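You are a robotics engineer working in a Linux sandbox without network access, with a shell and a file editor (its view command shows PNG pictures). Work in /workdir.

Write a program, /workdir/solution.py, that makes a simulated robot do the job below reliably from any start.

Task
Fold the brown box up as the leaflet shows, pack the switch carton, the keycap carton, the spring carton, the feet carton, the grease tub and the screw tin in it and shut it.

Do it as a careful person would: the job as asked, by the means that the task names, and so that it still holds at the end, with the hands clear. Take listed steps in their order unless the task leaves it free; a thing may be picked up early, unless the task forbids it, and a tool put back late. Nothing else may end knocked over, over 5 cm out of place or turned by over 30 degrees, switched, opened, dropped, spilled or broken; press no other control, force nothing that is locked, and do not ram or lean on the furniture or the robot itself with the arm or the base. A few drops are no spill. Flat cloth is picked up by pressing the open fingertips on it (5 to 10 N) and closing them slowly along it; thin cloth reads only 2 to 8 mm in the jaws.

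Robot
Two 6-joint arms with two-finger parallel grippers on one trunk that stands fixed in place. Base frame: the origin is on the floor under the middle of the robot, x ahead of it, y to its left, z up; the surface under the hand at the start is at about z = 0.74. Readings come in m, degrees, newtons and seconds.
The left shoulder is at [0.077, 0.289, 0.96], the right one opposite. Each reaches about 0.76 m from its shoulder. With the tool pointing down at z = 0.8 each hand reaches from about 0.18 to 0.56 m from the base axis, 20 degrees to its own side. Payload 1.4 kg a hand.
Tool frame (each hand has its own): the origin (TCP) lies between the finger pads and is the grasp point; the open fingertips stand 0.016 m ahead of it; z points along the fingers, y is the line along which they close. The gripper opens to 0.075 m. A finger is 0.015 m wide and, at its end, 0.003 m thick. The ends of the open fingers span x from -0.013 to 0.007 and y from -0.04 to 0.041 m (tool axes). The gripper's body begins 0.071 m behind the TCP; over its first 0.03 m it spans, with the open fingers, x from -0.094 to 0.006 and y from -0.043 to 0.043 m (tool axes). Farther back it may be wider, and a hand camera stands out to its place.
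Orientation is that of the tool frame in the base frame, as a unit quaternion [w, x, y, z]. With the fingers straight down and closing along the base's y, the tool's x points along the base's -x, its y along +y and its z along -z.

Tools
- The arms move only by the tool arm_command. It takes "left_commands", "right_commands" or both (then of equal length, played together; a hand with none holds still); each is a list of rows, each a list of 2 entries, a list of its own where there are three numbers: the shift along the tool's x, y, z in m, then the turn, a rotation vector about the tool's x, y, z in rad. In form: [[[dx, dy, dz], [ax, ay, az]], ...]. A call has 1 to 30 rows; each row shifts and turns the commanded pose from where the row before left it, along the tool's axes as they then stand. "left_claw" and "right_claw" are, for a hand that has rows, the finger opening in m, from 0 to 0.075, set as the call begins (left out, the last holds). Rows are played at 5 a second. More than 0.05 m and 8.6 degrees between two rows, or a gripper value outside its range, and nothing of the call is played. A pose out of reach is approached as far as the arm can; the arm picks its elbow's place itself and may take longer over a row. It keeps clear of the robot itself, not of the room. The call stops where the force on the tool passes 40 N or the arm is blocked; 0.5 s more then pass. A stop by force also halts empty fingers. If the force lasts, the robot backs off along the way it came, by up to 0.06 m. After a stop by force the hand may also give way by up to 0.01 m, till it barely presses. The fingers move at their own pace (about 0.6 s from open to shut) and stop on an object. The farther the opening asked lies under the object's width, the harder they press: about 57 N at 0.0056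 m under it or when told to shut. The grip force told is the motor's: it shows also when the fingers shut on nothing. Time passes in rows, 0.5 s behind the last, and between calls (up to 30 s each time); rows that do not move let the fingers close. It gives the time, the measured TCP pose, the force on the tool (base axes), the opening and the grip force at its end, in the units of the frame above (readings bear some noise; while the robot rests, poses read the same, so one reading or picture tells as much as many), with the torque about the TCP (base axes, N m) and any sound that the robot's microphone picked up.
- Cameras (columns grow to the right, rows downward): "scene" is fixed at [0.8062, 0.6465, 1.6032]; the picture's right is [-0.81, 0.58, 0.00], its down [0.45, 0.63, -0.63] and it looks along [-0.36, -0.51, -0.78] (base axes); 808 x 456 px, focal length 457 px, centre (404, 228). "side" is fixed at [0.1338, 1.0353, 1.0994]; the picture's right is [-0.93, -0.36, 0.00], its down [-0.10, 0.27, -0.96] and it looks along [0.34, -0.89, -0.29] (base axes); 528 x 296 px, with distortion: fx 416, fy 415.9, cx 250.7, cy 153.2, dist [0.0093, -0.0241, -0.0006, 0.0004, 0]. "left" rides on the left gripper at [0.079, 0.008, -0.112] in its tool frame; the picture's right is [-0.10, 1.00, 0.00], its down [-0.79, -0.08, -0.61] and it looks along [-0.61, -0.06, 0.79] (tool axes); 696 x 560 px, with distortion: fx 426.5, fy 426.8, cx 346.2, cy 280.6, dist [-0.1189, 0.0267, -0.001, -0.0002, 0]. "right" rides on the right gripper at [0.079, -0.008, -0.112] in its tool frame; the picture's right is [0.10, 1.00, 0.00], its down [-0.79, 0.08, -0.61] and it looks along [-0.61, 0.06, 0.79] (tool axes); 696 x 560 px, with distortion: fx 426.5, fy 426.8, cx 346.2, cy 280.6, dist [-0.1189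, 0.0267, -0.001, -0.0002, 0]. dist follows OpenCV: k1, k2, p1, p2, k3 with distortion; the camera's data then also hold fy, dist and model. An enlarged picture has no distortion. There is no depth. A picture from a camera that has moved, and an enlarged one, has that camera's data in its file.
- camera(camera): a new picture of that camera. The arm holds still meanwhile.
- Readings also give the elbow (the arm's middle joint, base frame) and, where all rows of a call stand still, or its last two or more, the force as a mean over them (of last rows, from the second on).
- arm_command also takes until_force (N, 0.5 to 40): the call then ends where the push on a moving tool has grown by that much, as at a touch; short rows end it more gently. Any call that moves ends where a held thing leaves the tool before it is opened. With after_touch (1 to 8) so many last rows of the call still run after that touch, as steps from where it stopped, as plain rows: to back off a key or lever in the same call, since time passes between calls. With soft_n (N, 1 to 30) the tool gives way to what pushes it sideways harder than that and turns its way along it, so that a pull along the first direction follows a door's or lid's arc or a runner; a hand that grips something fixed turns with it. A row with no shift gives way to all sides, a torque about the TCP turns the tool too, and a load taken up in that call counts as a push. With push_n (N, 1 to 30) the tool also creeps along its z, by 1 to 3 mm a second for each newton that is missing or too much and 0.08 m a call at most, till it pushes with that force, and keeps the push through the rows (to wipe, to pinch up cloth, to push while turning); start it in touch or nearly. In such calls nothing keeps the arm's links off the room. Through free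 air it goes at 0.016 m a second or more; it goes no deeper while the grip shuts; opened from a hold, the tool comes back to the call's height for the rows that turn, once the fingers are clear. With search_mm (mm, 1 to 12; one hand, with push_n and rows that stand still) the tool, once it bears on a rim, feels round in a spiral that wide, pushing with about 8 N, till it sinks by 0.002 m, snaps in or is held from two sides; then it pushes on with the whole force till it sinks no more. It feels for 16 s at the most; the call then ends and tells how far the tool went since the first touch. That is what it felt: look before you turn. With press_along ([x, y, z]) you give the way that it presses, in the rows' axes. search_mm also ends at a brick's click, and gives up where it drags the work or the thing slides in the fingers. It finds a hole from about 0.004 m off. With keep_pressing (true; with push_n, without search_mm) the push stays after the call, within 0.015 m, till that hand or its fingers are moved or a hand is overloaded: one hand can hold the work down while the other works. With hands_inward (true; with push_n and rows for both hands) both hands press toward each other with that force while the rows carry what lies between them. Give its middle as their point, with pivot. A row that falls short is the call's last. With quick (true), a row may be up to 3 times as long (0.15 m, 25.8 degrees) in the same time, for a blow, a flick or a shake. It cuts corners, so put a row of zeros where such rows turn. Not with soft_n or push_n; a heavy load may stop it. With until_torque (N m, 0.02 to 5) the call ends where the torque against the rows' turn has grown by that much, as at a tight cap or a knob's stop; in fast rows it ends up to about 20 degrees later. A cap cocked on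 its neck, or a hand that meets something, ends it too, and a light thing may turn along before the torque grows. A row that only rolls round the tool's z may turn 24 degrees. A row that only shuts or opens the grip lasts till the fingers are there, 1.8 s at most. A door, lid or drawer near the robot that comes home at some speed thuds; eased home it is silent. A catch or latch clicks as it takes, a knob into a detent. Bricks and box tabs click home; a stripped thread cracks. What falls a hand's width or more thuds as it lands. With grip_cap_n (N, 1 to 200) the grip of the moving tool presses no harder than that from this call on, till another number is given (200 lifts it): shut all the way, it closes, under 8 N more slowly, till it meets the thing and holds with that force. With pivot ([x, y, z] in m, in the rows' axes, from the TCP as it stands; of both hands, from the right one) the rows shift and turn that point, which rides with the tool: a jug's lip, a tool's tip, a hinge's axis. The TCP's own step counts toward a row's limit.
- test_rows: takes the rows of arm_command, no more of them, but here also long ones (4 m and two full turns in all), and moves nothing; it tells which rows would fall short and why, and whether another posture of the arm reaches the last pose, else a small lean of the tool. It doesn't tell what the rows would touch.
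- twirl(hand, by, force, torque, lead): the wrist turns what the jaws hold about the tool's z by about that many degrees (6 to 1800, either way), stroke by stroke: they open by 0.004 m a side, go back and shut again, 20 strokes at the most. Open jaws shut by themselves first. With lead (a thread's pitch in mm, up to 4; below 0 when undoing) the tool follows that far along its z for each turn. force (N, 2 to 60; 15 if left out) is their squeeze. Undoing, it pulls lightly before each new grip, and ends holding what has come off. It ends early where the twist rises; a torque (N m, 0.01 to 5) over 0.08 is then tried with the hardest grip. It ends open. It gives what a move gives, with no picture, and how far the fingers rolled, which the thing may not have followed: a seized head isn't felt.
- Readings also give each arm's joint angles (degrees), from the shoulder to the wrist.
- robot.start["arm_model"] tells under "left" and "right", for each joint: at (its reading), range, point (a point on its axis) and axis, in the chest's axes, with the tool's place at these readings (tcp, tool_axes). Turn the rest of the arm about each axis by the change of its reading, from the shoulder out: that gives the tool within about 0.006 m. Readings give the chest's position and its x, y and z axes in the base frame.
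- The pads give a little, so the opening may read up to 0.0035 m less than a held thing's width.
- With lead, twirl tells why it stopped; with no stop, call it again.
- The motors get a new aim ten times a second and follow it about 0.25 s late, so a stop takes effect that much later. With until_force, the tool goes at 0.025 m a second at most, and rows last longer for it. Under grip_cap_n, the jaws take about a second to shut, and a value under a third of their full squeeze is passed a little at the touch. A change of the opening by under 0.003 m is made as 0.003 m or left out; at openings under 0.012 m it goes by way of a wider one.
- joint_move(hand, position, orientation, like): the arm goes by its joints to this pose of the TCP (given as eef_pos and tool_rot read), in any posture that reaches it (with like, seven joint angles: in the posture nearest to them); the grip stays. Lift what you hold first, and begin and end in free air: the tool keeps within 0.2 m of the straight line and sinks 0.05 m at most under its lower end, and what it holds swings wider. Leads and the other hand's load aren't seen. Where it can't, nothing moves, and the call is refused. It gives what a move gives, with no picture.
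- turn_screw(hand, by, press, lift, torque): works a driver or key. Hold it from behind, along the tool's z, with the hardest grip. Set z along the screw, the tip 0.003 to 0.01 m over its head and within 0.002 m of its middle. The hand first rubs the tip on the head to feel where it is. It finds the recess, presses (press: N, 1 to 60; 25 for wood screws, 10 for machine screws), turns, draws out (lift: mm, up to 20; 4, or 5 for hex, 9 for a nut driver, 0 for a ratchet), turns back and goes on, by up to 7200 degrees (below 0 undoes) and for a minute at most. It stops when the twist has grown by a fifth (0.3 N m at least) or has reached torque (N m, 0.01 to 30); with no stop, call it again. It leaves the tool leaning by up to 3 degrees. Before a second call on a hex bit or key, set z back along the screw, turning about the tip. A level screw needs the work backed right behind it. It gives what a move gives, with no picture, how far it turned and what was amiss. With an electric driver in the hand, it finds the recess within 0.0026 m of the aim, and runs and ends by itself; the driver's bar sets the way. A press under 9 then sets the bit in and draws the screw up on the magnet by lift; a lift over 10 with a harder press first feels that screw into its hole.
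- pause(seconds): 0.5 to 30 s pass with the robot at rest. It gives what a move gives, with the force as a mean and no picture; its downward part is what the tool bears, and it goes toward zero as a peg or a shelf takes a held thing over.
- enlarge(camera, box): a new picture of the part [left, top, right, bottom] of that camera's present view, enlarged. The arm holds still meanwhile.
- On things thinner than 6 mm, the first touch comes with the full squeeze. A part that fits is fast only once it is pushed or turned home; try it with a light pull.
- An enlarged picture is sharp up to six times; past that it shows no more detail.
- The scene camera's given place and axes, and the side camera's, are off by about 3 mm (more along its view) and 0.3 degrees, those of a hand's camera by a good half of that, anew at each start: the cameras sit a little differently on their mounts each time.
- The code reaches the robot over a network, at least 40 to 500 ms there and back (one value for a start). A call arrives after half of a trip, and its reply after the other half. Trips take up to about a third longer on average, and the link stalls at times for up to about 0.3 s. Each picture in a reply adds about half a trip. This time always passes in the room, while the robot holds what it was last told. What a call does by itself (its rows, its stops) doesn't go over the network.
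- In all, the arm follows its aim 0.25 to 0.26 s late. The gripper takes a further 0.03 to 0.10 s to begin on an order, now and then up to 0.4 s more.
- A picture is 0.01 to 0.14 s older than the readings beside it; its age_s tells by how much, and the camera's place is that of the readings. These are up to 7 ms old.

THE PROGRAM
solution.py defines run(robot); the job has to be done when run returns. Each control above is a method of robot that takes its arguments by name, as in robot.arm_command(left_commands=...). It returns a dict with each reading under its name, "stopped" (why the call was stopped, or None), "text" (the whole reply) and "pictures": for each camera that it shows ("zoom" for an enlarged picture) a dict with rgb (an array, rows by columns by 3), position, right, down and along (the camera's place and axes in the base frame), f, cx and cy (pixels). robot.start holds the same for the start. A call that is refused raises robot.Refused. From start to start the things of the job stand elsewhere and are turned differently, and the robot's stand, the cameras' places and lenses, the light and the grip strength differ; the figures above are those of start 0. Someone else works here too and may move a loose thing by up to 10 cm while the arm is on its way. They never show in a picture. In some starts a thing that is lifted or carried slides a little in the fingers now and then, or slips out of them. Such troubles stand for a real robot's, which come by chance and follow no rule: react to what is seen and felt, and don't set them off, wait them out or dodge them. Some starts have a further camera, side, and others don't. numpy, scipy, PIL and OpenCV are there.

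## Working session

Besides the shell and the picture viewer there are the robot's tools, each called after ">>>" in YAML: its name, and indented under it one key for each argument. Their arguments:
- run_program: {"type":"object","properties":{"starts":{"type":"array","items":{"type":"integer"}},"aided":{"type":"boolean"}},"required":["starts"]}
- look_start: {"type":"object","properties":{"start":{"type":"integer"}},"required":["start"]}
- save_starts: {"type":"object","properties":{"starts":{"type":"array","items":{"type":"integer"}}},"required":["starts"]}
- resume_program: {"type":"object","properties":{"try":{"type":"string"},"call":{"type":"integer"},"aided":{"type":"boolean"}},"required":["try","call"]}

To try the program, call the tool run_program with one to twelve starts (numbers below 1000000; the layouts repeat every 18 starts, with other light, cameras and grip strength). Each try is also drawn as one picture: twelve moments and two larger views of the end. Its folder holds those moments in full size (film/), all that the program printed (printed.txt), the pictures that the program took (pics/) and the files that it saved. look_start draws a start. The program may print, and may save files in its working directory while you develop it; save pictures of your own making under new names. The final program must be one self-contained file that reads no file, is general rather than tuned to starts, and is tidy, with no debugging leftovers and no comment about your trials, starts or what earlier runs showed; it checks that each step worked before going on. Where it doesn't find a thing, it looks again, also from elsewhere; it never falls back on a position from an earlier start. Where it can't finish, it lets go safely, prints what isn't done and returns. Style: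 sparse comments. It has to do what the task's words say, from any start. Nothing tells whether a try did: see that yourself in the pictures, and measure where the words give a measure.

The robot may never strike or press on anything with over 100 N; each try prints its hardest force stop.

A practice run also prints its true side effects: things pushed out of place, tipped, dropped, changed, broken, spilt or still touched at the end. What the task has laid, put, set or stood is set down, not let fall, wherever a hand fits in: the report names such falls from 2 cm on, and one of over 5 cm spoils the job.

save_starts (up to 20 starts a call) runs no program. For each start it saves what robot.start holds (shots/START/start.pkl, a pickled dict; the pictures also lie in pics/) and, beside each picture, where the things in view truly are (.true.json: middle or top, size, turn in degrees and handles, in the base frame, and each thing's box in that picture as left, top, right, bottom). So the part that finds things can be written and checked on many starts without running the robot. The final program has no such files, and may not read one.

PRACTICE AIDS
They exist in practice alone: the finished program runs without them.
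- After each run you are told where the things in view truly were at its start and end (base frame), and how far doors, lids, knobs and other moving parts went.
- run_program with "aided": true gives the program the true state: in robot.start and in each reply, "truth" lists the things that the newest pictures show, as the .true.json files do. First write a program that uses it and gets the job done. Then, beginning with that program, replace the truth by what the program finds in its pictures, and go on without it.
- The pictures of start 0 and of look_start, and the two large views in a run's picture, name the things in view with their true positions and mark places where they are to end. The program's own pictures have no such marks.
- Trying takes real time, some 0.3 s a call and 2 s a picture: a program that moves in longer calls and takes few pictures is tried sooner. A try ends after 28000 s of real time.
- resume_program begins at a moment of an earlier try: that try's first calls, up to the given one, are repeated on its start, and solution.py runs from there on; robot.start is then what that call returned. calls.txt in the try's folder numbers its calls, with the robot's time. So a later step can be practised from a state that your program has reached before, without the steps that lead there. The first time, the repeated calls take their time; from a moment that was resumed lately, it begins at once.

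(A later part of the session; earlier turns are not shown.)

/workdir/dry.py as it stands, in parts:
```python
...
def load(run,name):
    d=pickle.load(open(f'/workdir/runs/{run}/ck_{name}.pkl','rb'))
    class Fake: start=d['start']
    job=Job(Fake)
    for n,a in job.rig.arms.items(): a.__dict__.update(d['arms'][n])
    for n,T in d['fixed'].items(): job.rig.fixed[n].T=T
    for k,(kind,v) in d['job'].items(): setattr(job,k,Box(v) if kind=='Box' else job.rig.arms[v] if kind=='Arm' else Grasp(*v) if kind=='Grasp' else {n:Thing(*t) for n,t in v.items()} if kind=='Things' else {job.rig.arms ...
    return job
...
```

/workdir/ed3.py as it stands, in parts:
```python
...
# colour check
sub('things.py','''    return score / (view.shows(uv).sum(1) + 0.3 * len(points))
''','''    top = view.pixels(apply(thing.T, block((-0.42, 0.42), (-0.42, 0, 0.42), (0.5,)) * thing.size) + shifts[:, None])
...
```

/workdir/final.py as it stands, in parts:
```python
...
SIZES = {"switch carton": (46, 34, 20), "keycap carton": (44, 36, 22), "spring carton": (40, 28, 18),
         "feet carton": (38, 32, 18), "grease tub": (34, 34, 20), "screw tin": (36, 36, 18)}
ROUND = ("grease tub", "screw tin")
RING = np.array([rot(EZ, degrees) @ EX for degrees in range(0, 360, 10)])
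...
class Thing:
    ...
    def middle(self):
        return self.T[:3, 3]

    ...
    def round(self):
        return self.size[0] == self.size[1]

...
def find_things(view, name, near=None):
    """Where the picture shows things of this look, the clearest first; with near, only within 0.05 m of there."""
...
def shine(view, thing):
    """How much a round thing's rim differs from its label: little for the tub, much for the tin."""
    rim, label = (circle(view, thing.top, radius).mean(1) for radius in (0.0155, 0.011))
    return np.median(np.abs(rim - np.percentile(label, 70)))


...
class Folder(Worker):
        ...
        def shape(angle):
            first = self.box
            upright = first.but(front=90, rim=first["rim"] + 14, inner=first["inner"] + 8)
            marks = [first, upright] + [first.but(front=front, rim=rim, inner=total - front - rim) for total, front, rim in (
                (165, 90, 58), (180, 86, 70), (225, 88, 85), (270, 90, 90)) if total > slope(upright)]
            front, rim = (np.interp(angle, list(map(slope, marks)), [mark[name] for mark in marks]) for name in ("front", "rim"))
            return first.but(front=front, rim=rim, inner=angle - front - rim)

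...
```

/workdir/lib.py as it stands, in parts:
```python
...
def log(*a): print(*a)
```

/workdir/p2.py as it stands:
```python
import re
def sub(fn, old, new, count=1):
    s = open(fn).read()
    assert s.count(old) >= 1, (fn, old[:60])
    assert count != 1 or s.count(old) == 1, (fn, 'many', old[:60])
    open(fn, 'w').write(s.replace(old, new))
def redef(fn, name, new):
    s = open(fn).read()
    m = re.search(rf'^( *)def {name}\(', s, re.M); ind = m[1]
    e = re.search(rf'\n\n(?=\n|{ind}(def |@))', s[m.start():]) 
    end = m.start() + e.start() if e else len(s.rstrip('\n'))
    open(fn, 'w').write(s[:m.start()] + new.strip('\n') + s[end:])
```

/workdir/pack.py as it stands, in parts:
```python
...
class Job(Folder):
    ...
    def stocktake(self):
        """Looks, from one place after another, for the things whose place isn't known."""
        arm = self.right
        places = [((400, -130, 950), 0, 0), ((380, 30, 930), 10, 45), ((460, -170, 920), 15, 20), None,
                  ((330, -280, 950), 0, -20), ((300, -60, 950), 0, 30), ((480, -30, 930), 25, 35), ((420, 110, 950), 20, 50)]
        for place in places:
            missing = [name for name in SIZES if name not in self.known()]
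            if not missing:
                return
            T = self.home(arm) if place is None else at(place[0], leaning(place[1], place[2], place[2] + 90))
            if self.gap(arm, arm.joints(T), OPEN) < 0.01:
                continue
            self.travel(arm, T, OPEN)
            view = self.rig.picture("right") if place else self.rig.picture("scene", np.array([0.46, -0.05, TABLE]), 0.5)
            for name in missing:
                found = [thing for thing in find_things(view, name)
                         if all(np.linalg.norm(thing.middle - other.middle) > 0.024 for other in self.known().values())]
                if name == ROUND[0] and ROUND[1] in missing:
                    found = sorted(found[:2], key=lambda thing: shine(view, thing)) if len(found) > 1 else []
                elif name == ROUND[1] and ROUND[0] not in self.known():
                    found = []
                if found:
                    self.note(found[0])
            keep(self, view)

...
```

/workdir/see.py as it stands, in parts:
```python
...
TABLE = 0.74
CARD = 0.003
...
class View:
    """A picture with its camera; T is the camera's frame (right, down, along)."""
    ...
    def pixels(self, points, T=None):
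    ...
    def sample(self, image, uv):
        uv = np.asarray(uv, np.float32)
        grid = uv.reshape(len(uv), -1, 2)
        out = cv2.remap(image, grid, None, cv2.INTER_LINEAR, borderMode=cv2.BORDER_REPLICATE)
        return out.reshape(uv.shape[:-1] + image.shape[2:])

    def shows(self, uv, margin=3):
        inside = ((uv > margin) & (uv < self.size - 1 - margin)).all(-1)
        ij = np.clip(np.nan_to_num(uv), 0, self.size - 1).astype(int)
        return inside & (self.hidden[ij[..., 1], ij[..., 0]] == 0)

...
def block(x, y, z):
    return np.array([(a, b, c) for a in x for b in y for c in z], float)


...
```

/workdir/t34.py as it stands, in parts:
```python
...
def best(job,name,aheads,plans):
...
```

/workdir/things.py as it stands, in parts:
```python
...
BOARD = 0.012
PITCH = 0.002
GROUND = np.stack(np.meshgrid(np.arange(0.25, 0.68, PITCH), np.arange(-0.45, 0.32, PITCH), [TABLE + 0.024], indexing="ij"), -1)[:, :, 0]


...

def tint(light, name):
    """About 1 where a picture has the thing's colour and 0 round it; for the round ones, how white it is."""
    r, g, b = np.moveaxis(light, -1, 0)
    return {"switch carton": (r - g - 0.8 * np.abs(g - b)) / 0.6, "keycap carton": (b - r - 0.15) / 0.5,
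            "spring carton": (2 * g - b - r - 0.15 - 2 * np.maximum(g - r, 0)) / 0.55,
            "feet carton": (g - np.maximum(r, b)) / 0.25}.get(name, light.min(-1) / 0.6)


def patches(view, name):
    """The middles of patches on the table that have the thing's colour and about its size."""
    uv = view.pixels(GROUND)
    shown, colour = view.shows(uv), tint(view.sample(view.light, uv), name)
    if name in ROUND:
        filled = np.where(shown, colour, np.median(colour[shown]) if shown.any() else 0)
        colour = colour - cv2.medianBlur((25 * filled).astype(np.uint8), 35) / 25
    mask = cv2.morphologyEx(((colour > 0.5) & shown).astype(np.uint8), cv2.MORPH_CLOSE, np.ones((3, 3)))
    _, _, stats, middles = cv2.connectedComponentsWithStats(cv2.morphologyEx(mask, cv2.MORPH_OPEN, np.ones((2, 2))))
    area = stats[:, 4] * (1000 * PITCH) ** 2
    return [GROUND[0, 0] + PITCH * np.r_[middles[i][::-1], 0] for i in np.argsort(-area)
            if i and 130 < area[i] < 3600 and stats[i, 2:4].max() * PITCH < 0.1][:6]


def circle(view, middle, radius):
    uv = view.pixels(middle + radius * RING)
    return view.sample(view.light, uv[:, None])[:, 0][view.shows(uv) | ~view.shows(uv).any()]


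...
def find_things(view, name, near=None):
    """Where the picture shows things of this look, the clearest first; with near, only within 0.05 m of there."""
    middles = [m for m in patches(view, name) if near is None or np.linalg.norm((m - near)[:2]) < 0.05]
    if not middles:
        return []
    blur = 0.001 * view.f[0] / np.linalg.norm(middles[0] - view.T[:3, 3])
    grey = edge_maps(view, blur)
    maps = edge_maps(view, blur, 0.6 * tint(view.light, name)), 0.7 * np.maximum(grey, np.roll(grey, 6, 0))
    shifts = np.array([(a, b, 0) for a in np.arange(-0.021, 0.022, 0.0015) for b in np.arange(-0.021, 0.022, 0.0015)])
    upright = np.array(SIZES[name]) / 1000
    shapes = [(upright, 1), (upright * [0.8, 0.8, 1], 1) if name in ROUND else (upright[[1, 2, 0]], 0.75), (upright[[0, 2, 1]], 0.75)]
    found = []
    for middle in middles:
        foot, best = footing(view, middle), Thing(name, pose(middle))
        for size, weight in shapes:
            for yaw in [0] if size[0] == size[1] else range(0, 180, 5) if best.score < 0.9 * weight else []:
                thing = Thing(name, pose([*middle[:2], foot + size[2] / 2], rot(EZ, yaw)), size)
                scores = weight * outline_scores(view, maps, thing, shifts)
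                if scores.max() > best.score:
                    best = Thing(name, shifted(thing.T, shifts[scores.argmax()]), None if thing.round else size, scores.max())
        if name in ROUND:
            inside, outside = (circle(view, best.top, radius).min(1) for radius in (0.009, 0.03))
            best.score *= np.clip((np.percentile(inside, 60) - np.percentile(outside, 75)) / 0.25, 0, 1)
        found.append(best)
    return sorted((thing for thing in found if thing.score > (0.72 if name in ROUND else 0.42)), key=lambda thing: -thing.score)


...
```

View /workdir/tmp.png

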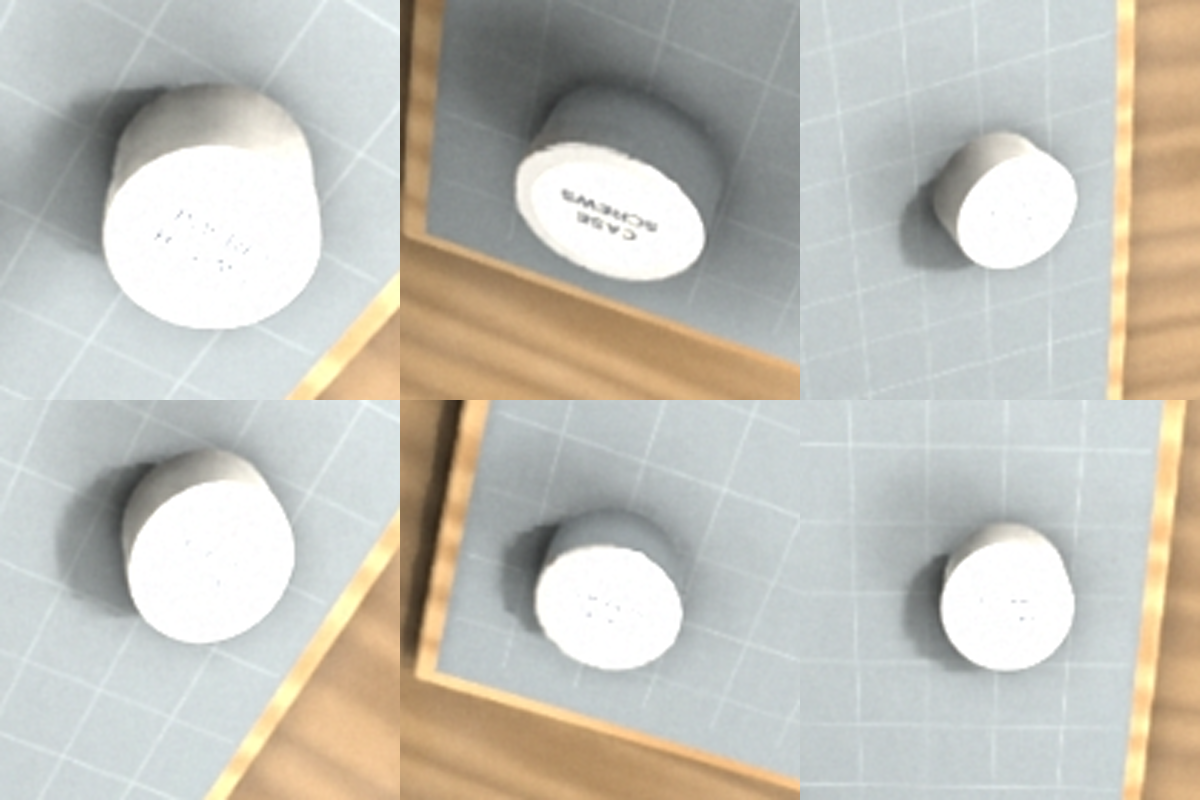

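>>> save_starts:
  starts: [200,201,202,203,204,205,206,207,208,209,210,211,212,213,214,215,216,217,218,219]

```text
shots/200: start.pkl, pics/000_scene.true.json, pics/000_right.true.json, pics/000_left.true.json, pics/000_side.true.json
shots/201: start.pkl, pics/000_scene.true.json, pics/000_right.true.json, pics/000_left.true.json, pics/000_side.true.json
shots/202: start.pkl, pics/000_scene.true.json, pics/000_right.true.json, pics/000_left.true.json, pics/000_side.true.json
shots/203: start.pkl, pics/000_scene.true.json, pics/000_right.true.json, pics/000_left.true.json, pics/000_side.true.json
shots/204: start.pkl, pics/000_scene.true.json, pics/000_right.true.json, pics/000_left.true.json, pics/000_side.true.json
shots/205: start.pkl, pics/000_scene.true.json, pics/000_right.true.json, pics/000_left.true.json, pics/000_side.true.json
shots/206: start.pkl, pics/000_scene.true.json, pics/000_right.true.json, pics/000_left.true.json, pics/000_side.true.json
shots/207: start.pkl, pics/000_scene.true.json, pics/000_right.true.json, pics/000_left.true.json, pics/000_side.true.json
shots/208: start.pkl, pics/000_scene.true.json, pics/000_right.true.json, pics/000_left.true.json, pics/000_side.true.json
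shots/209: start.pkl, pics/000_scene.true.json, pics/000_right.true.json, pics/000_left.true.json, pics/000_side.true.json
shots/210: start.pkl, pics/000_scene.true.json, pics/000_right.true.json, pics/000_left.true.json, pics/000_side.true.json
shots/211: start.pkl, pics/000_scene.true.json, pics/000_right.true.json, pics/000_left.true.json, pics/000_side.true.json
shots/212: start.pkl, pics/000_scene.true.json, pics/000_right.true.json, pics/000_left.true.json, pics/000_side.true.json
shots/213: start.pkl, pics/000_scene.true.json, pics/000_right.true.json, pics/000_left.true.json, pics/000_side.true.json
shots/214: start.pkl, pics/000_scene.true.json, pics/000_right.true.json, pics/000_left.true.json, pics/000_side.true.json
shots/215: start.pkl, pics/000_scene.true.json, pics/000_right.true.json, pics/000_left.true.json, pics/000_side.true.json
shots/216: start.pkl, pics/000_scene.true.json, pics/000_right.true.json, pics/000_left.true.json, pics/000_side.true.json
shots/217: start.pkl, pics/000_scene.true.json, pics/000_right.true.json, pics/000_left.true.json, pics/000_side.true.json
shots/218: start.pkl, pics/000_scene.true.json, pics/000_right.true.json, pics/000_left.true.json, pics/000_side.true.json
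shots/219: start.pkl, pics/000_scene.true.json, pics/000_right.true.json, pics/000_left.true.json, pics/000_side.true.json
```

>>> save_starts:
  starts: [220,221,222,223,224,225,226,227,228,229,230,231,232,233,234,235,236,237,238,239]

```text
shots/220: start.pkl, pics/000_scene.true.json, pics/000_right.true.json, pics/000_left.true.json, pics/000_side.true.json
shots/221: start.pkl, pics/000_scene.true.json, pics/000_right.true.json, pics/000_left.true.json, pics/000_side.true.json
shots/222: start.pkl, pics/000_scene.true.json, pics/000_right.true.json, pics/000_left.true.json, pics/000_side.true.json
shots/223: start.pkl, pics/000_scene.true.json, pics/000_right.true.json, pics/000_left.true.json, pics/000_side.true.json
shots/224: start.pkl, pics/000_scene.true.json, pics/000_right.true.json, pics/000_left.true.json, pics/000_side.true.json
shots/225: start.pkl, pics/000_scene.true.json, pics/000_right.true.json, pics/000_left.true.json, pics/000_side.true.json
shots/226: start.pkl, pics/000_scene.true.json, pics/000_right.true.json, pics/000_left.true.json, pics/000_side.true.json
shots/227: start.pkl, pics/000_scene.true.json, pics/000_right.true.json, pics/000_left.true.json, pics/000_side.true.json
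shots/228: start.pkl, pics/000_scene.true.json, pics/000_right.true.json, pics/000_left.true.json, pics/000_side.true.json
shots/229: start.pkl, pics/000_scene.true.json, pics/000_right.true.json, pics/000_left.true.json, pics/000_side.true.json
shots/230: start.pkl, pics/000_scene.true.json, pics/000_right.true.json, pics/000_left.true.json, pics/000_side.true.json
shots/231: start.pkl, pics/000_scene.true.json, pics/000_right.true.json, pics/000_left.true.json, pics/000_side.true.json
shots/232: start.pkl, pics/000_scene.true.json, pics/000_right.true.json, pics/000_left.true.json, pics/000_side.true.json
shots/233: start.pkl, pics/000_scene.true.json, pics/000_right.true.json, pics/000_left.true.json, pics/000_side.true.json
shots/234: start.pkl, pics/000_scene.true.json, pics/000_right.true.json, pics/000_left.true.json, pics/000_side.true.json
shots/235: start.pkl, pics/000_scene.true.json, pics/000_right.true.json, pics/000_left.true.json, pics/000_side.true.json
shots/236: start.pkl, pics/000_scene.true.json, pics/000_right.true.json, pics/000_left.true.json, pics/000_side.true.json
shots/237: start.pkl, pics/000_scene.true.json, pics/000_right.true.json, pics/000_left.true.json, pics/000_side.true.json
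shots/238: start.pkl, pics/000_scene.true.json, pics/000_right.true.json, pics/000_left.true.json, pics/000_side.true.json
shots/239: start.pkl, pics/000_scene.true.json, pics/000_right.true.json, pics/000_left.true.json, pics/000_side.true.json
```

>>> save_starts:
  starts: [240,241,242,243,244,245,246,247,248,249,250,251,252,253,254,255,256,257,258,47]

```text
shots/240: start.pkl, pics/000_scene.true.json, pics/000_right.true.json, pics/000_left.true.json, pics/000_side.true.json
shots/241: start.pkl, pics/000_scene.true.json, pics/000_right.true.json, pics/000_left.true.json, pics/000_side.true.json
shots/242: start.pkl, pics/000_scene.true.json, pics/000_right.true.json, pics/000_left.true.json, pics/000_side.true.json
shots/243: start.pkl, pics/000_scene.true.json, pics/000_right.true.json, pics/000_left.true.json, pics/000_side.true.json
shots/244: start.pkl, pics/000_scene.true.json, pics/000_right.true.json, pics/000_left.true.json, pics/000_side.true.json
shots/245: start.pkl, pics/000_scene.true.json, pics/000_right.true.json, pics/000_left.true.json, pics/000_side.true.json
shots/246: start.pkl, pics/000_scene.true.json, pics/000_right.true.json, pics/000_left.true.json, pics/000_side.true.json
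shots/247: start.pkl, pics/000_scene.true.json, pics/000_right.true.json, pics/000_left.true.json, pics/000_side.true.json
shots/248: start.pkl, pics/000_scene.true.json, pics/000_right.true.json, pics/000_left.true.json, pics/000_side.true.json
shots/249: start.pkl, pics/000_scene.true.json, pics/000_right.true.json, pics/000_left.true.json, pics/000_side.true.json
shots/250: start.pkl, pics/000_scene.true.json, pics/000_right.true.json, pics/000_left.true.json, pics/000_side.true.json
shots/251: start.pkl, pics/000_scene.true.json, pics/000_right.true.json, pics/000_left.true.json, pics/000_side.true.json
shots/252: start.pkl, pics/000_scene.true.json, pics/000_right.true.json, pics/000_left.true.json, pics/000_side.true.json
shots/253: start.pkl, pics/000_scene.true.json, pics/000_right.true.json, pics/000_left.true.json, pics/000_side.true.json
shots/254: start.pkl, pics/000_scene.true.json, pics/000_right.true.json, pics/000_left.true.json, pics/000_side.true.json
shots/255: start.pkl, pics/000_scene.true.json, pics/000_right.true.json, pics/000_left.true.json, pics/000_side.true.json
shots/256: start.pkl, pics/000_scene.true.json, pics/000_right.true.json, pics/000_left.true.json, pics/000_side.true.json
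shots/257: start.pkl, pics/000_scene.true.json, pics/000_right.true.json, pics/000_left.true.json, pics/000_side.true.json
shots/258: start.pkl, pics/000_scene.true.json, pics/000_right.true.json, pics/000_left.true.json, pics/000_side.true.json
shots/47: start.pkl, pics/000_scene.true.json, pics/000_right.true.json, pics/000_left.true.json, pics/000_side.true.json
```

```bash
cd /workdir && cat lib.py | head -20; cat shots/47/pics/000_right.true.json | cut -c1-600; python3 - <<'E'
import cv2,numpy as np,glob,json
ims=[]
S=sorted(int(s.split('/')[1]) for s in glob.glob('shots/*'))
for s in S:
    im=cv2.imread(f'shots/{s}/pics/000_right.png')[:400,100:600]
    im=cv2.resize(im,(125,100),interpolation=cv2.INTER_AREA); cv2.putText(im,str(s),(3,12),0,0.4,(0,255,255)); ims.append(im)
while len(ims)%10: ims.append(ims[0]*0)
cv2.imwrite('tmp.png',np.vstack([np.hstack(ims[i:i+10]) for i in range(0,len(ims),10)]))
E
```

```text
import pickle,glob,json,os
exec(''.join(open(f'/workdir/{n}.py').read() for n in ('kin','see','things','act','job','fold','pack','devvis')))
def log(*a): print(*a)
{"time_s": 0.0, "things": [{"name": "brown box", "centre": [0.414, 0.134, 0.741], "size": [0.203, 0.163, 0.003], "yaw": 6.0, "tilt": 0, "foot_top_z": [0.74, 0.743], "box": [572, 137, 712, 331]}, {"name": "switch carton", "centre": [0.352, -0.121, 0.762], "size": [0.046, 0.034, 0.02], "yaw": -85.0, "tilt": 0, "foot_top_z": [0.752, 0.772], "box": [429, 127, 505, 183]}, {"name": "brown box inside", "top": [0.414, 0.136, 0.743], "size": [0.176, 0.126], "yaw": 6.0}, {"name": "keycap carton", "centre": [0.454, -0.192, 0.763], "size": [0.044, 0.036, 0.022], "yaw": -85.0, "tilt": 0, "foot_top_z": [0.7
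```

View /workdir/tmp.png

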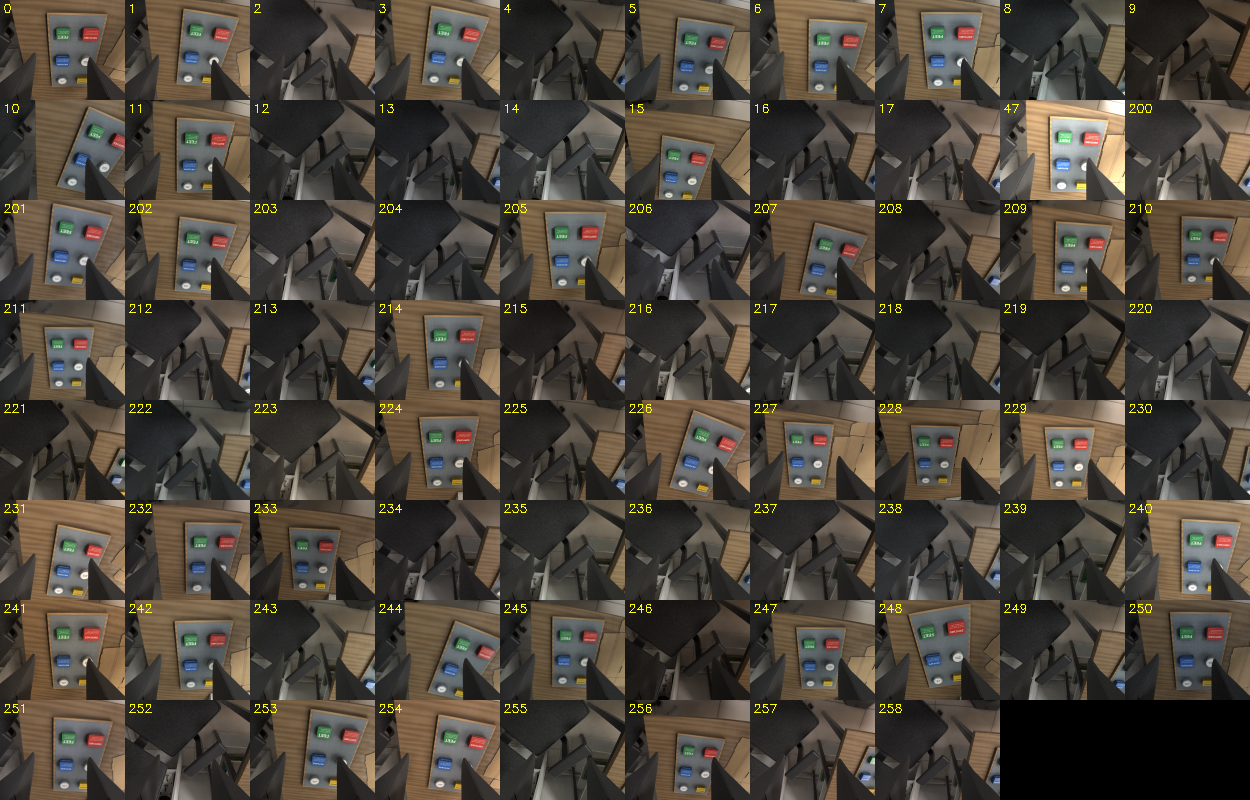

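```bash
cd /workdir && cat > bench3.py <<'E'
import sys,time,collections
from lib import *
exec(os.environ.get('PATCH',''))
from multiprocessing import Pool
def mk(v,gain):
    V=View.__new__(View); rgb=cv2.imdecode(v['rgb'],1).astype(np.float32)
    V.rgb=np.clip(rgb*gain,0,255).astype(np.uint8); V.T=v['T']; V.f=v['f']; V.centre=v['centre']; V.dist=v['dist']; V.hidden=cv2.imdecode(v['hidden'],0)
    V.size=np.array(V.rgb.shape[1::-1]); V.light=cv2.GaussianBlur(np.log(V.rgb.astype(np.float32)+12),(0,0),0.7); return V
def matlevel(run):
    vals=[]
    for f in sorted(glob.glob(run+'/things*.pkl')):
        d=pickle.load(open(f,'rb')); V=mk(d['views'][0],1)
        b=[t for t in d['truth'] or [] if t['name']=='spare parts board']
        if b and V.dist is not None:
            uv=V.pixels(np.array(b[0]['centre'])+block(np.linspace(-.05,.05,7),np.linspace(-.04,.04,7),(0.006,)))
            ok=V.shows(uv)
            if ok.sum()>30: vals.append(np.percentile(V.sample(V.rgb,uv[:,None])[:,0][ok].mean(1),60))
    return np.percentile(vals,75) if vals else None
NAMESEL=sys.argv[1]; LEVELS=[int(a) for a in sys.argv[2].split(',')]; STEP=int(sys.argv[3]) if len(sys.argv)>3 else 1
def job(a):
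    f,level,base=a
    d=pickle.load(open(f,'rb')); out=[]
    if not d['truth']: return out
    V=mk(d['views'][0],level/base if level else 1)
    tr={t['name']:np.array(t['centre']) for t in d['truth'] if t['name'] in SIZES}
    if NAMESEL=='round':
        found=find_things(V,ROUND[0]); groups=[(ROUND,found)]
    else: groups=[((n,),find_things(V,n)) for n in SIZES if n not in ROUND and n in tr]
    for names,found in groups:
        for n in names:
            if n not in tr: continue
            uv=V.pixels(tr[n]+[0,0,0.01]+0.017*RING)
            if V.shows(uv).mean()<0.95: continue
            ok=[t for t in found if np.linalg.norm((t.middle-tr[n]))<0.014]
            out.append((level,n,'hit' if ok else 'miss',f,(ok[0].score,shine(V,ok[0]) if n in ROUND else 0,1000*(ok[0].middle-tr[n])) if ok else None))
        for t in found:
            if all(np.linalg.norm(t.middle-tr[n])>=0.014 for n in names if n in tr) and all(n in tr for n in names):
                out.append((level,names[0],'false',f,(t.score,0,t.middle.round(3))))
    return out
if __name__=='__main__':
    runs=sorted({os.path.dirname(f) for f in glob.glob('runs/*/things*.pkl')})
    base={r:matlevel(r) for r in runs}
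    print({r[5:]:b and round(b) for r,b in base.items()})
    tasks=[(f,l,base[r]) for r in runs if base[r] for f in sorted(glob.glob(r+'/things*.pkl'))[::STEP] for l in LEVELS]
    with Pool(2) as p: R=[x for o in p.map(job,tasks,8) for x in o]
    pickle.dump(R,open('b3.pkl','wb'))
    for l in LEVELS:
        c=collections.Counter((n[:3],k) for ll,n,k,*_ in R if ll==l)
        print(l,' '.join(f"{n[:3]} {c[n[:3],'hit']}/{c[n[:3],'miss']}/{c[n[:3],'false']}" for n in SIZES if c[n[:3],'hit']+c[n[:3],'miss']))
        if NAMESEL=='round':
            for n in ROUND: 
                s=[x[4][1] for x in R if x[:3]==(l,n,'hit')]
                if s: print('   shine',n,np.percentile(s,[5,25,50,75,95]).round(3))
E
time python3 bench3.py round 0,70,205,230
```

```text
{'048_start4': 102, '049_start4': 104, '072_start9': 104, '073_start2': 131, '078_start4': 89, '078_start6': 130, '078_start7': 122, '080_start10': 103, '080_start5': 107, '080_start9': 105, '082_start8': 139, '084_start29': 95, '084_start30': 102, '084_start31': 92, '084_start32': 115, '086_start33': 93, '086_start34': 98, '087_start35': 103, '087_start36': 93, '087_start37': 100}
Still running in the background as job /tmp/bash_jobs.1000/4b2b0e95cb07 (pid 16129).
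```

```bash
cd /workdir && top -bn1 | head -12; kill -- -$(cat /tmp/bash_jobs.1000/4b2b0e95cb07/pid); sed -i 's/^from multiprocessing import Pool/from multiprocessing import Pool\ncv2.setNumThreads(0)/' bench3.py; export OMP_NUM_THREADS=1 OPENBLAS_NUM_THREADS=1; time timeout 400 python3 bench3.py round 0,205 3 | tail -n +2
```

```text
top - 19:09:02 up 14:10,  0 users,  load average: 2.93, 2.49, 1.51
Tasks: 85 total, 3 running, 82 sleep, 0 d-sleep, 0 stopped, 0 zombie
%Cpu(s): 97.6 us,  2.4 sy,  0.0 ni,  0.0 id,  0.0 wa,  0.0 hi,  0.0 si,  0.0 st 
MiB Mem :   3984.7 total,   3196.5 free,    619.4 used,    415.2 buff/cache     
MiB Swap:      0.0 total,      0.0 free,      0.0 used.   3365.3 avail Mem 

  PID USER      PR  NI    VIRT    RES    SHR S  %CPU  %MEM     TIME+ COMMAND
16136 agent     20   0  653656 184060  23492 R 102.2   4.5   9:51.16 python3.13
16135 agent     20   0  653656 184060  23492 R  97.4   4.5   9:49.13 python3.13
    1 root      10 -10   67116  14944   9996 S   0.0   0.4   3:00.94 process_a+
    2 root      20   0       0      0      0 S   0.0   0.0   0:00.01 kthreadd
    3 root      20   0       0      0      0 S   0.0   0.0   0:00.00 pool_work+
0 gre 47/31/88 scr 28/28/0
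   shine grease tub [0.062 0.084 0.114 0.135 0.185]
   shine screw tin [0.103 0.122 0.193 0.276 0.403]
205 gre 34/44/74 scr 23/33/0
   shine grease tub [0.    0.001 0.003 0.021 0.052]
   shine screw tin [0.    0.    0.013 0.022 0.055]
real	2m14.760s
user	4m20.285s
sys	0m2.026s
```

```bash
cd /workdir && python3 - <<'E'
import pickle,collections,numpy as np
R=pickle.load(open('b3.pkl','rb'))
for r in sorted({x[3].split('/')[1] for x in R}):
    X=[x for x in R if x[3].split('/')[1]==r and x[0]==0]
    h=[x[4][2] for x in X if x[2]=='hit']
    print(r,collections.Counter(x[2] for x in X),np.median(h,0).round(0) if h else '', [(round(x[4][0],2),x[4][2].tolist()) for x in X if x[2]=='false'][:2])
E
```

```text
048_start4 Counter({'miss': 5, 'false': 5})  [(np.float64(1.26), [0.566, -0.19, 0.762]), (np.float64(1.25), [0.479, -0.103, 0.762])]
049_start4 Counter({'miss': 5, 'false': 5, 'hit': 1}) [  5. -10.  -1.] [(np.float64(1.26), [0.565, -0.189, 0.762]), (np.float64(1.25), [0.479, -0.104, 0.762])]
072_start9 Counter({'false': 5, 'miss': 4, 'hit': 4}) [-11.  -2.  -0.] [(np.float64(1.26), [0.567, -0.177, 0.762]), (np.float64(1.23), [0.486, -0.088, 0.762])]
073_start2 Counter({'hit': 7, 'false': 2}) [-1. -8.  0.] [(np.float64(0.73), [0.426, 0.13, 0.752]), (np.float64(0.8), [0.335, 0.128, 0.752])]
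078_start4 Counter({'miss': 5, 'false': 5, 'hit': 2}) [ 1. -8. -1.] [(np.float64(1.25), [0.565, -0.188, 0.762]), (np.float64(1.24), [0.478, -0.102, 0.762])]
078_start6 Counter({'false': 6, 'miss': 5, 'hit': 2}) [-10.  -5.  -1.] [(np.float64(1.25), [0.551, -0.176, 0.762]), (np.float64(1.24), [0.458, -0.099, 0.762])]
078_start7 Counter({'false': 7, 'miss': 6, 'hit': 1}) [-12.  -1.   0.] [(np.float64(1.26), [0.538, -0.17, 0.762]), (np.float64(1.15), [0.535, -0.177, 0.762])]
080_start10 Counter({'false': 8, 'miss': 7})  [(np.float64(1.35), [0.535, -0.186, 0.762]), (np.float64(1.23), [0.46, -0.091, 0.762])]
080_start5 Counter({'false': 11, 'miss': 7})  [(np.float64(1.27), [0.554, -0.161, 0.762]), (np.float64(1.25), [0.461, -0.082, 0.762])]
080_start9 Counter({'false': 7, 'miss': 5, 'hit': 3}) [-9. -1. -1.] [(np.float64(1.25), [0.569, -0.177, 0.762]), (np.float64(1.24), [0.486, -0.087, 0.762])]
082_start8 Counter({'hit': 8, 'miss': 1, 'false': 1}) [1. 8. 0.] [(np.float64(1.0), [0.591, -0.138, 0.762])]
084_start29 Counter({'false': 5, 'miss': 3, 'hit': 1}) [-13.  -4.   0.] [(np.float64(1.22), [0.532, -0.186, 0.762]), (np.float64(1.21), [0.532, -0.192, 0.762])]
084_start30 Counter({'hit': 6, 'false': 3}) [ 3. -5.  0.] [(np.float64(1.3), [0.588, -0.167, 0.762]), (np.float64(1.24), [0.494, -0.09, 0.762])]
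084_start31 Counter({'hit': 7, 'false': 3}) [-1. -7.  0.] [(np.float64(0.94), [0.324, 0.081, 0.752]), (np.float64(0.89), [0.427, 0.148, 0.752])]
084_start32 Counter({'hit': 7, 'false': 1}) [-5.  2.  0.] [(np.float64(0.88), [0.326, 0.087, 0.752])]
086_start33 Counter({'hit': 5, 'false': 4, 'miss': 2}) [-9. -3.  0.] [(np.float64(1.27), [0.572, -0.183, 0.762]), (np.float64(1.25), [0.575, -0.187, 0.762])]
086_start34 Counter({'hit': 7, 'false': 1}) [-9.  2.  0.] [(np.float64(0.77), [0.428, 0.144, 0.752])]
087_start35 Counter({'hit': 6, 'false': 3, 'miss': 1}) [-10.   2.   0.] [(np.float64(1.26), [0.558, -0.158, 0.762]), (np.float64(0.95), [0.56, -0.151, 0.762])]
087_start36 Counter({'false': 4, 'hit': 2, 'miss': 2}) [-3. 13.  1.] [(np.float64(1.27), [0.563, -0.154, 0.762]), (np.float64(1.03), [0.565, -0.147, 0.762])]
087_start37 Counter({'hit': 6, 'false': 2, 'miss': 1}) [-5. -5.  0.] [(np.float64(1.17), [0.536, -0.186, 0.762]), (np.float64(0.76), [0.423, 0.148, 0.752])]
```

```bash
cd /workdir && sed -i 's/<0.014\]/<0.024]/; s/>=0.014 for n in names if n in tr) and all(n in tr for n in names)/>=0.035 for n in tr) and len(tr)==6/' bench3.py && sed -i "s/runs=sorted({os.path.dirname(f) for f in glob.glob('runs\/\*\/things\*.pkl')})/runs=sorted({os.path.dirname(f) for f in glob.glob('runs\/08*\/things*.pkl')})/" bench3.py && cp things.py things_v1.py && python3 - <<'E'
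from p2 import *
redef('things.py','tint','''def tint(light, name):
    """About 1 where a picture has the thing's colour and 0 round it; for the round ones, how white it is."""
    if name in ROUND:
        # Near the top of its range a picture flattens the differences in brightness.
        return (light.min(-1) + 0.7 * np.exp(8 * (light.min(-1) - WHITE))) / 0.6
    r, g, b = np.moveaxis(light, -1, 0)
    return {"switch carton": (r - g - 0.8 * np.abs(g - b)) / 0.6, "keycap carton": (b - r - 0.15) / 0.5,
            "spring carton": (2 * g - b - r - 0.15 - 2 * np.maximum(g - r, 0)) / 0.55, "feet carton": (g - np.maximum(r, b)) / 0.25}[name]
''')
sub('things.py','PITCH = 0.002\n','PITCH = 0.002\nWHITE = math.log(255 + 12)\n')
sub('things.py',"""            inside, outside = (circle(view, best.top, radius).min(1) for radius in (0.009, 0.03))
            best.score *= np.clip((np.percentile(inside, 60) - np.percentile(outside, 75)) / 0.25, 0, 1)""","""            inside, outside = (tint(circle(view, best.top, radius), name) for radius in (0.009, 0.03))
            best.score *= np.clip((np.percentile(inside, 60) - np.percentile(outside, 75)) / 0.42, 0, 1)""")
sub('things.py',"(25 * filled).astype(np.uint8), 35) / 25","(24 * filled).astype(np.uint8), 35) / 24")
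E
export OMP_NUM_THREADS=1 OPENBLAS_NUM_THREADS=1; time timeout 560 python3 bench3.py round 0,205,230 2 | tail -n +2
```

```text
0 gre 47/0/3 scr 28/0/0
   shine grease tub [0.062 0.097 0.114 0.134 0.166]
   shine screw tin [0.139 0.263 0.293 0.349 0.402]
205 gre 47/0/3 scr 28/0/0
   shine grease tub [0.    0.002 0.004 0.009 0.043]
   shine screw tin [0.    0.003 0.015 0.037 0.081]
230 gre 45/2/3 scr 28/0/0
   shine grease tub [0.    0.    0.001 0.004 0.027]
   shine screw tin [0.    0.    0.002 0.005 0.029]
real	3m1.787s
user	5m50.908s
sys	0m3.257s
```

```bash
cd /workdir && python3 - <<'E'
from p2 import *
redef('things.py','shine','''def shine(view, thing):
    """Less for the tub, which is white all over, than for the tin, whose rim and side are bare metal."""
    rim, label = (circle(view, thing.top, radius).mean(1) for radius in (0.0155, 0.011))
    facing = RING[np.argsort(RING @ (thing.middle - view.T[:3, 3]))[:9]]
    side = view.sample(view.light, view.pixels(thing.middle + 0.017 * facing)[:, None])
    return np.median(np.abs(rim - np.percentile(label, 70))) + 0.5 * (np.percentile(label, 70) - np.median(side))
''')
E
export OMP_NUM_THREADS=1 OPENBLAS_NUM_THREADS=1; timeout 560 python3 bench3.py round 0,205 2 | tail -n +2; python3 - <<'E'
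import pickle,collections,numpy as np
R=pickle.load(open('/workdir/b3.pkl','rb'))
D=collections.defaultdict(dict)
for x in R:
    if x[2]=='hit': D[x[0],x[3]][x[1]]=x[4][1]
for l in (0,205): print(l,np.sort([d['screw tin']-d['grease tub'] for k,d in D.items() if k[0]==l and len(d)==2]).round(2))
E
time timeout 400 python3 bench3.py cartons 0,205 2 | tail -n +2
```

```text
0 gre 47/0/3 scr 28/0/0
   shine grease tub [0.349 0.513 0.599 0.786 0.835]
   shine screw tin [0.615 0.718 0.763 0.804 0.853]
205 gre 47/0/3 scr 28/0/0
   shine grease tub [0.161 0.24  0.368 0.525 0.581]
   shine screw tin [0.27  0.292 0.316 0.359 0.403]
0 [-0.2  -0.11 -0.1  -0.06 -0.03 -0.02  0.04  0.07  0.1   0.12  0.18  0.19
  0.19  0.21  0.22  0.23  0.24  0.25  0.26  0.27  0.28  0.28  0.29  0.31
  0.32  0.32  0.36  0.48]
205 [-0.28 -0.27 -0.24 -0.19 -0.17 -0.16 -0.16 -0.15 -0.12 -0.1  -0.08 -0.02
 -0.02  0.04  0.06  0.09  0.09  0.1   0.1   0.11  0.11  0.12  0.13  0.14
  0.15  0.15  0.19  0.21]
0 swi 78/1/0 key 49/1/0 spr 44/1/0 fee 46/0/0
205 swi 72/7/1 key 49/1/0 spr 45/0/1 fee 46/0/0
real	2m40.806s
user	5m1.408s
sys	0m4.157s
```

```bash
cd /workdir && python3 - <<'E'
from p2 import *
redef('things.py','shine','''def shine(view, thing):
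    """Less for the tub, which is a warm white all over, than for the tin, whose rim and side are bare metal."""
    rim, label = (circle(view, thing.top, radius).mean(1) for radius in (0.0155, 0.011))
    facing = RING[np.argsort(RING @ (thing.middle - view.T[:3, 3]))[:9]]
    side = view.sample(view.light, view.pixels(thing.middle + 0.017 * facing)[:, None])
    return np.median(np.abs(rim - np.percentile(label, 70))) + 2 * np.median(side[..., 2] - side[..., 0])
''')
E
export OMP_NUM_THREADS=1 OPENBLAS_NUM_THREADS=1; python3 - <<'E'
import pickle
R=pickle.load(open('/workdir/b3.pkl','rb'))
print([(x[0],x[1][:3],x[2],x[3][5:]) for x in R if x[2]!='hit'])
E
timeout 560 python3 bench3.py round 0,205 2 | tail -n +2; python3 - <<'E'
import pickle,collections,numpy as np
R=pickle.load(open('/workdir/b3.pkl','rb'))
D=collections.defaultdict(dict)
for x in R:
    if x[2]=='hit': D[x[0],x[3]][x[1]]=x[4][1]
for l in (0,205): print(l,np.sort([d['screw tin']-d['grease tub'] for k,d in D.items() if k[0]==l and len(d)==2]).round(2))
print([(x[0],x[1][:3],x[2],x[3][5:],x[4]) for x in R if x[2]!='hit'])
E
```

```text
[(205, 'swi', 'miss', '080_start5/things777.pkl'), (0, 'spr', 'miss', '080_start9/things736.pkl'), (205, 'swi', 'miss', '084_start29/things626.pkl'), (205, 'swi', 'miss', '084_start29/things674.pkl'), (0, 'key', 'miss', '084_start29/things703.pkl'), (205, 'swi', 'miss', '084_start29/things703.pkl'), (205, 'key', 'miss', '084_start29/things703.pkl'), (205, 'swi', 'miss', '084_start32/things727.pkl'), (205, 'spr', 'false', '087_start36/things689.pkl'), (0, 'swi', 'miss', '087_start36/things693.pkl'), (205, 'swi', 'miss', '087_start36/things693.pkl'), (205, 'swi', 'miss', '087_start37/things637.pkl'), (205, 'swi', 'false', '087_start37/things637.pkl')]
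0 gre 47/0/3 scr 28/0/0
   shine grease tub [-0.893 -0.63  -0.279  0.05   0.158]
   shine screw tin [-0.871 -0.578  0.313  0.492  0.642]
205 gre 47/0/3 scr 28/0/0
   shine grease tub [-1.132 -0.853 -0.407 -0.065  0.061]
   shine screw tin [-1.111 -0.905  0.05   0.234  0.322]
0 [-0.51 -0.48 -0.34 -0.31 -0.28 -0.27 -0.26 -0.2  -0.18 -0.13 -0.11  0.36
  0.37  0.41  0.41  0.41  0.41  0.42  0.42  0.43  0.44  0.45  0.45  0.49
  0.52  0.53  1.18  1.19]
205 [-0.66 -0.58 -0.56 -0.55 -0.53 -0.51 -0.5  -0.22 -0.2  -0.16 -0.14  0.22
  0.23  0.23  0.24  0.24  0.24  0.26  0.26  0.27  0.28  0.29  0.29  0.29
  0.29  0.32  1.07  1.18]
[(0, 'gre', 'false', '080_start10/things625.pkl', (np.float64(0.7441564521404229), 0, array([0.694, 0.031, 0.752]))), (205, 'gre', 'false', '080_start5/things728.pkl', (np.float64(0.7630524268517128), 0, array([ 0.62 , -0.279,  0.752]))), (0, 'gre', 'false', '082_start8/things681.pkl', (np.float64(0.8206143030306189), 0, array([ 0.599, -0.02 ,  0.752]))), (205, 'gre', 'false', '082_start8/things681.pkl', (np.float64(0.8378606307797316), 0, array([ 0.599, -0.02 ,  0.752]))), (0, 'gre', 'false', '086_start33/things687.pkl', (np.float64(0.7269449417407697), 0, array([ 0.624, -0.281,  0.752]))), (205, 'gre', 'false', '087_start36/things689.pkl', (np.float64(0.7303448518117269), 0, array([0.648, 0.175, 0.752])))]
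```

```bash
cd /workdir && python3 - <<'E'
from p2 import *
redef('things.py','shine','''def shine(view, thing):
    """How much a round thing's rim differs from its label: little for the tub, much for the tin."""
    rim, label = (circle(view, thing.top, radius).mean(1) for radius in (0.0155, 0.011))
    return np.median(np.abs(rim - np.percentile(label, 70)))
''')
import pickle,numpy as np
R=pickle.load(open('/workdir/b3.pkl','rb'))
for l in (0,205): print(l,np.sort([x[4][0] for x in R if x[2]=='hit' and x[0]==l]).round(2)[:25])
E
cat > t70.py <<'E'
from lib import *
import sys
# the round things in the saved scene pictures, enlarged as the program would not be able to: just the plain right-hand views of run 47
for n in (746,748,750,752,756,761,999,997,995,993,991,989,987,985,982,974):
    f=glob.glob(f'runs/088_start47/pics/{n}_*.png')[0]; d=json.load(open(f[:-3]+'json')); d['rgb']=cv2.imread(f)[...,::-1].copy()
    v=View(d)
    print(n,f[-9:],[(t.middle.round(3).tolist(),round(float(t.score),2),round(float(shine(v,t)),3)) for t in find_things(v,'grease tub')])
E
python3 t70.py
```

```text
0 [0.86 0.97 0.98 1.03 1.04 1.04 1.12 1.14 1.15 1.15 1.16 1.17 1.17 1.18
 1.18 1.18 1.19 1.19 1.2  1.2  1.2  1.2  1.21 1.21 1.21]
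205 [0.84 0.88 0.99 1.02 1.06 1.06 1.06 1.08 1.11 1.11 1.13 1.13 1.13 1.14
 1.15 1.15 1.16 1.16 1.16 1.17 1.17 1.18 1.18 1.18 1.19]
746 right.png [([0.463, -0.121, 0.762], 1.14, 0.002)]
748 right.png [([0.548, -0.177, 0.762], 1.08, 0.045), ([0.449, -0.103, 0.762], 0.89, 0.002)]
750 right.png [([0.55, -0.181, 0.762], 1.12, 0.006), ([0.452, -0.104, 0.762], 0.9, 0.001)]
752 right.png [([0.555, -0.183, 0.762], 1.01, 0.01), ([0.457, -0.108, 0.762], 0.9, 0.001)]
756 right.png [([0.559, -0.181, 0.762], 1.1, 0.001), ([0.459, -0.105, 0.762], 1.08, 0.001)]
761 right.png [([0.464, -0.12, 0.762], 1.13, 0.002)]
999 right.png [([0.555, -0.183, 0.762], 1.01, 0.007), ([0.456, -0.108, 0.762], 0.89, 0.001)]
997 right.png [([0.553, -0.178, 0.762], 1.16, 0.065), ([0.452, -0.102, 0.762], 1.05, 0.001)]
995 right.png [([0.56, -0.18, 0.762], 1.18, 0.006), ([0.46, -0.105, 0.762], 1.15, 0.001)]
993 right.png [([0.353, 0.106, 0.752], 0.85, 0.22), ([0.347, 0.188, 0.752], 0.74, 0.22)]
991 right.png [([0.555, -0.183, 0.762], 1.05, 0.013), ([0.456, -0.108, 0.762], 0.94, 0.001)]
989 right.png [([0.455, -0.102, 0.762], 0.81, 0.001)]
987 right.png [([0.554, -0.183, 0.762], 1.09, 0.059), ([0.457, -0.108, 0.762], 0.98, 0.004)]
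985 right.png [([0.453, -0.103, 0.762], 0.89, 0.001)]
982 _zoom.png [([0.447, -0.123, 0.762], 1.08, 0.083), ([0.549, -0.194, 0.762], 1.03, 0.583)]
974 _zoom.png [([0.447, -0.123, 0.762], 1.02, 0.094), ([0.549, -0.194, 0.762], 0.99, 0.567)]
```

```bash
cd /workdir && python3 - <<'E'
from p2 import *
sub('things.py',"""        found.append(best)
    return sorted((thing for thing in found if thing.score > (0.72 if name in ROUND else 0.42)), key=lambda thing: -thing.score)""",
"""        if best.score > (0.42 if name not in ROUND else 0.86 if near is None and foot < TABLE + CARD else 0.72):
            found.append(best)
    return sorted(found, key=lambda thing: -thing.score)""")
sub('pack.py',"""                    found = sorted(found[:2], key=lambda thing: shine(view, thing)) if len(found) > 1 else []
""","""                    found = sorted(found[:2], key=lambda thing: shine(view, thing))
                    if len(found) < 2 or place in places[:3] and shine(view, found[1]) - shine(view, found[0]) < 0.03:
                        found = []
""")
E
python3 t70.py | cut -c1-150 | head -12; grep -n "def shut" -A75 fold.py
```

```text
746 right.png [([0.463, -0.121, 0.762], 1.14, 0.002)]
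748 right.png [([0.548, -0.177, 0.762], 1.08, 0.045), ([0.449, -0.103, 0.762], 0.89, 0.002)]
750 right.png [([0.55, -0.181, 0.762], 1.12, 0.006), ([0.452, -0.104, 0.762], 0.9, 0.001)]
752 right.png [([0.555, -0.183, 0.762], 1.01, 0.01), ([0.457, -0.108, 0.762], 0.9, 0.001)]
756 right.png [([0.559, -0.181, 0.762], 1.1, 0.001), ([0.459, -0.105, 0.762], 1.08, 0.001)]
761 right.png [([0.464, -0.12, 0.762], 1.13, 0.002)]
999 right.png [([0.555, -0.183, 0.762], 1.01, 0.007), ([0.456, -0.108, 0.762], 0.89, 0.001)]
997 right.png [([0.553, -0.178, 0.762], 1.16, 0.065), ([0.452, -0.102, 0.762], 1.05, 0.001)]
995 right.png [([0.56, -0.18, 0.762], 1.18, 0.006), ([0.46, -0.105, 0.762], 1.15, 0.001)]
993 right.png []
991 right.png [([0.555, -0.183, 0.762], 1.05, 0.013), ([0.456, -0.108, 0.762], 0.94, 0.001)]
989 right.png [([0.455, -0.102, 0.762], 0.81, 0.001)]
688:    def shut(self):
689-        if self.box["back"] + self.box["lid"] > 176:
690-            return
691-        self.tuck()
692-        self.unhand()
693-        self.bring("packing", 0.03)
694-        self.prop()
695-        hold = self.lower()
696-        if self.box["lid"] < 76:
697-            self.insert(hold)
698-        self.unweigh()
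699-        self.close(hold)
700-        self.rest(self.left)
701-        self.rest(self.right)
702-        self.pause(10)
703-        self.look(self.right, afar=True, back=LOST, lid=4, tuck=4)
704-        if self.box["back"] + self.box["lid"] < 176:
705-            raise Trouble("the lid doesn't stay shut")
```

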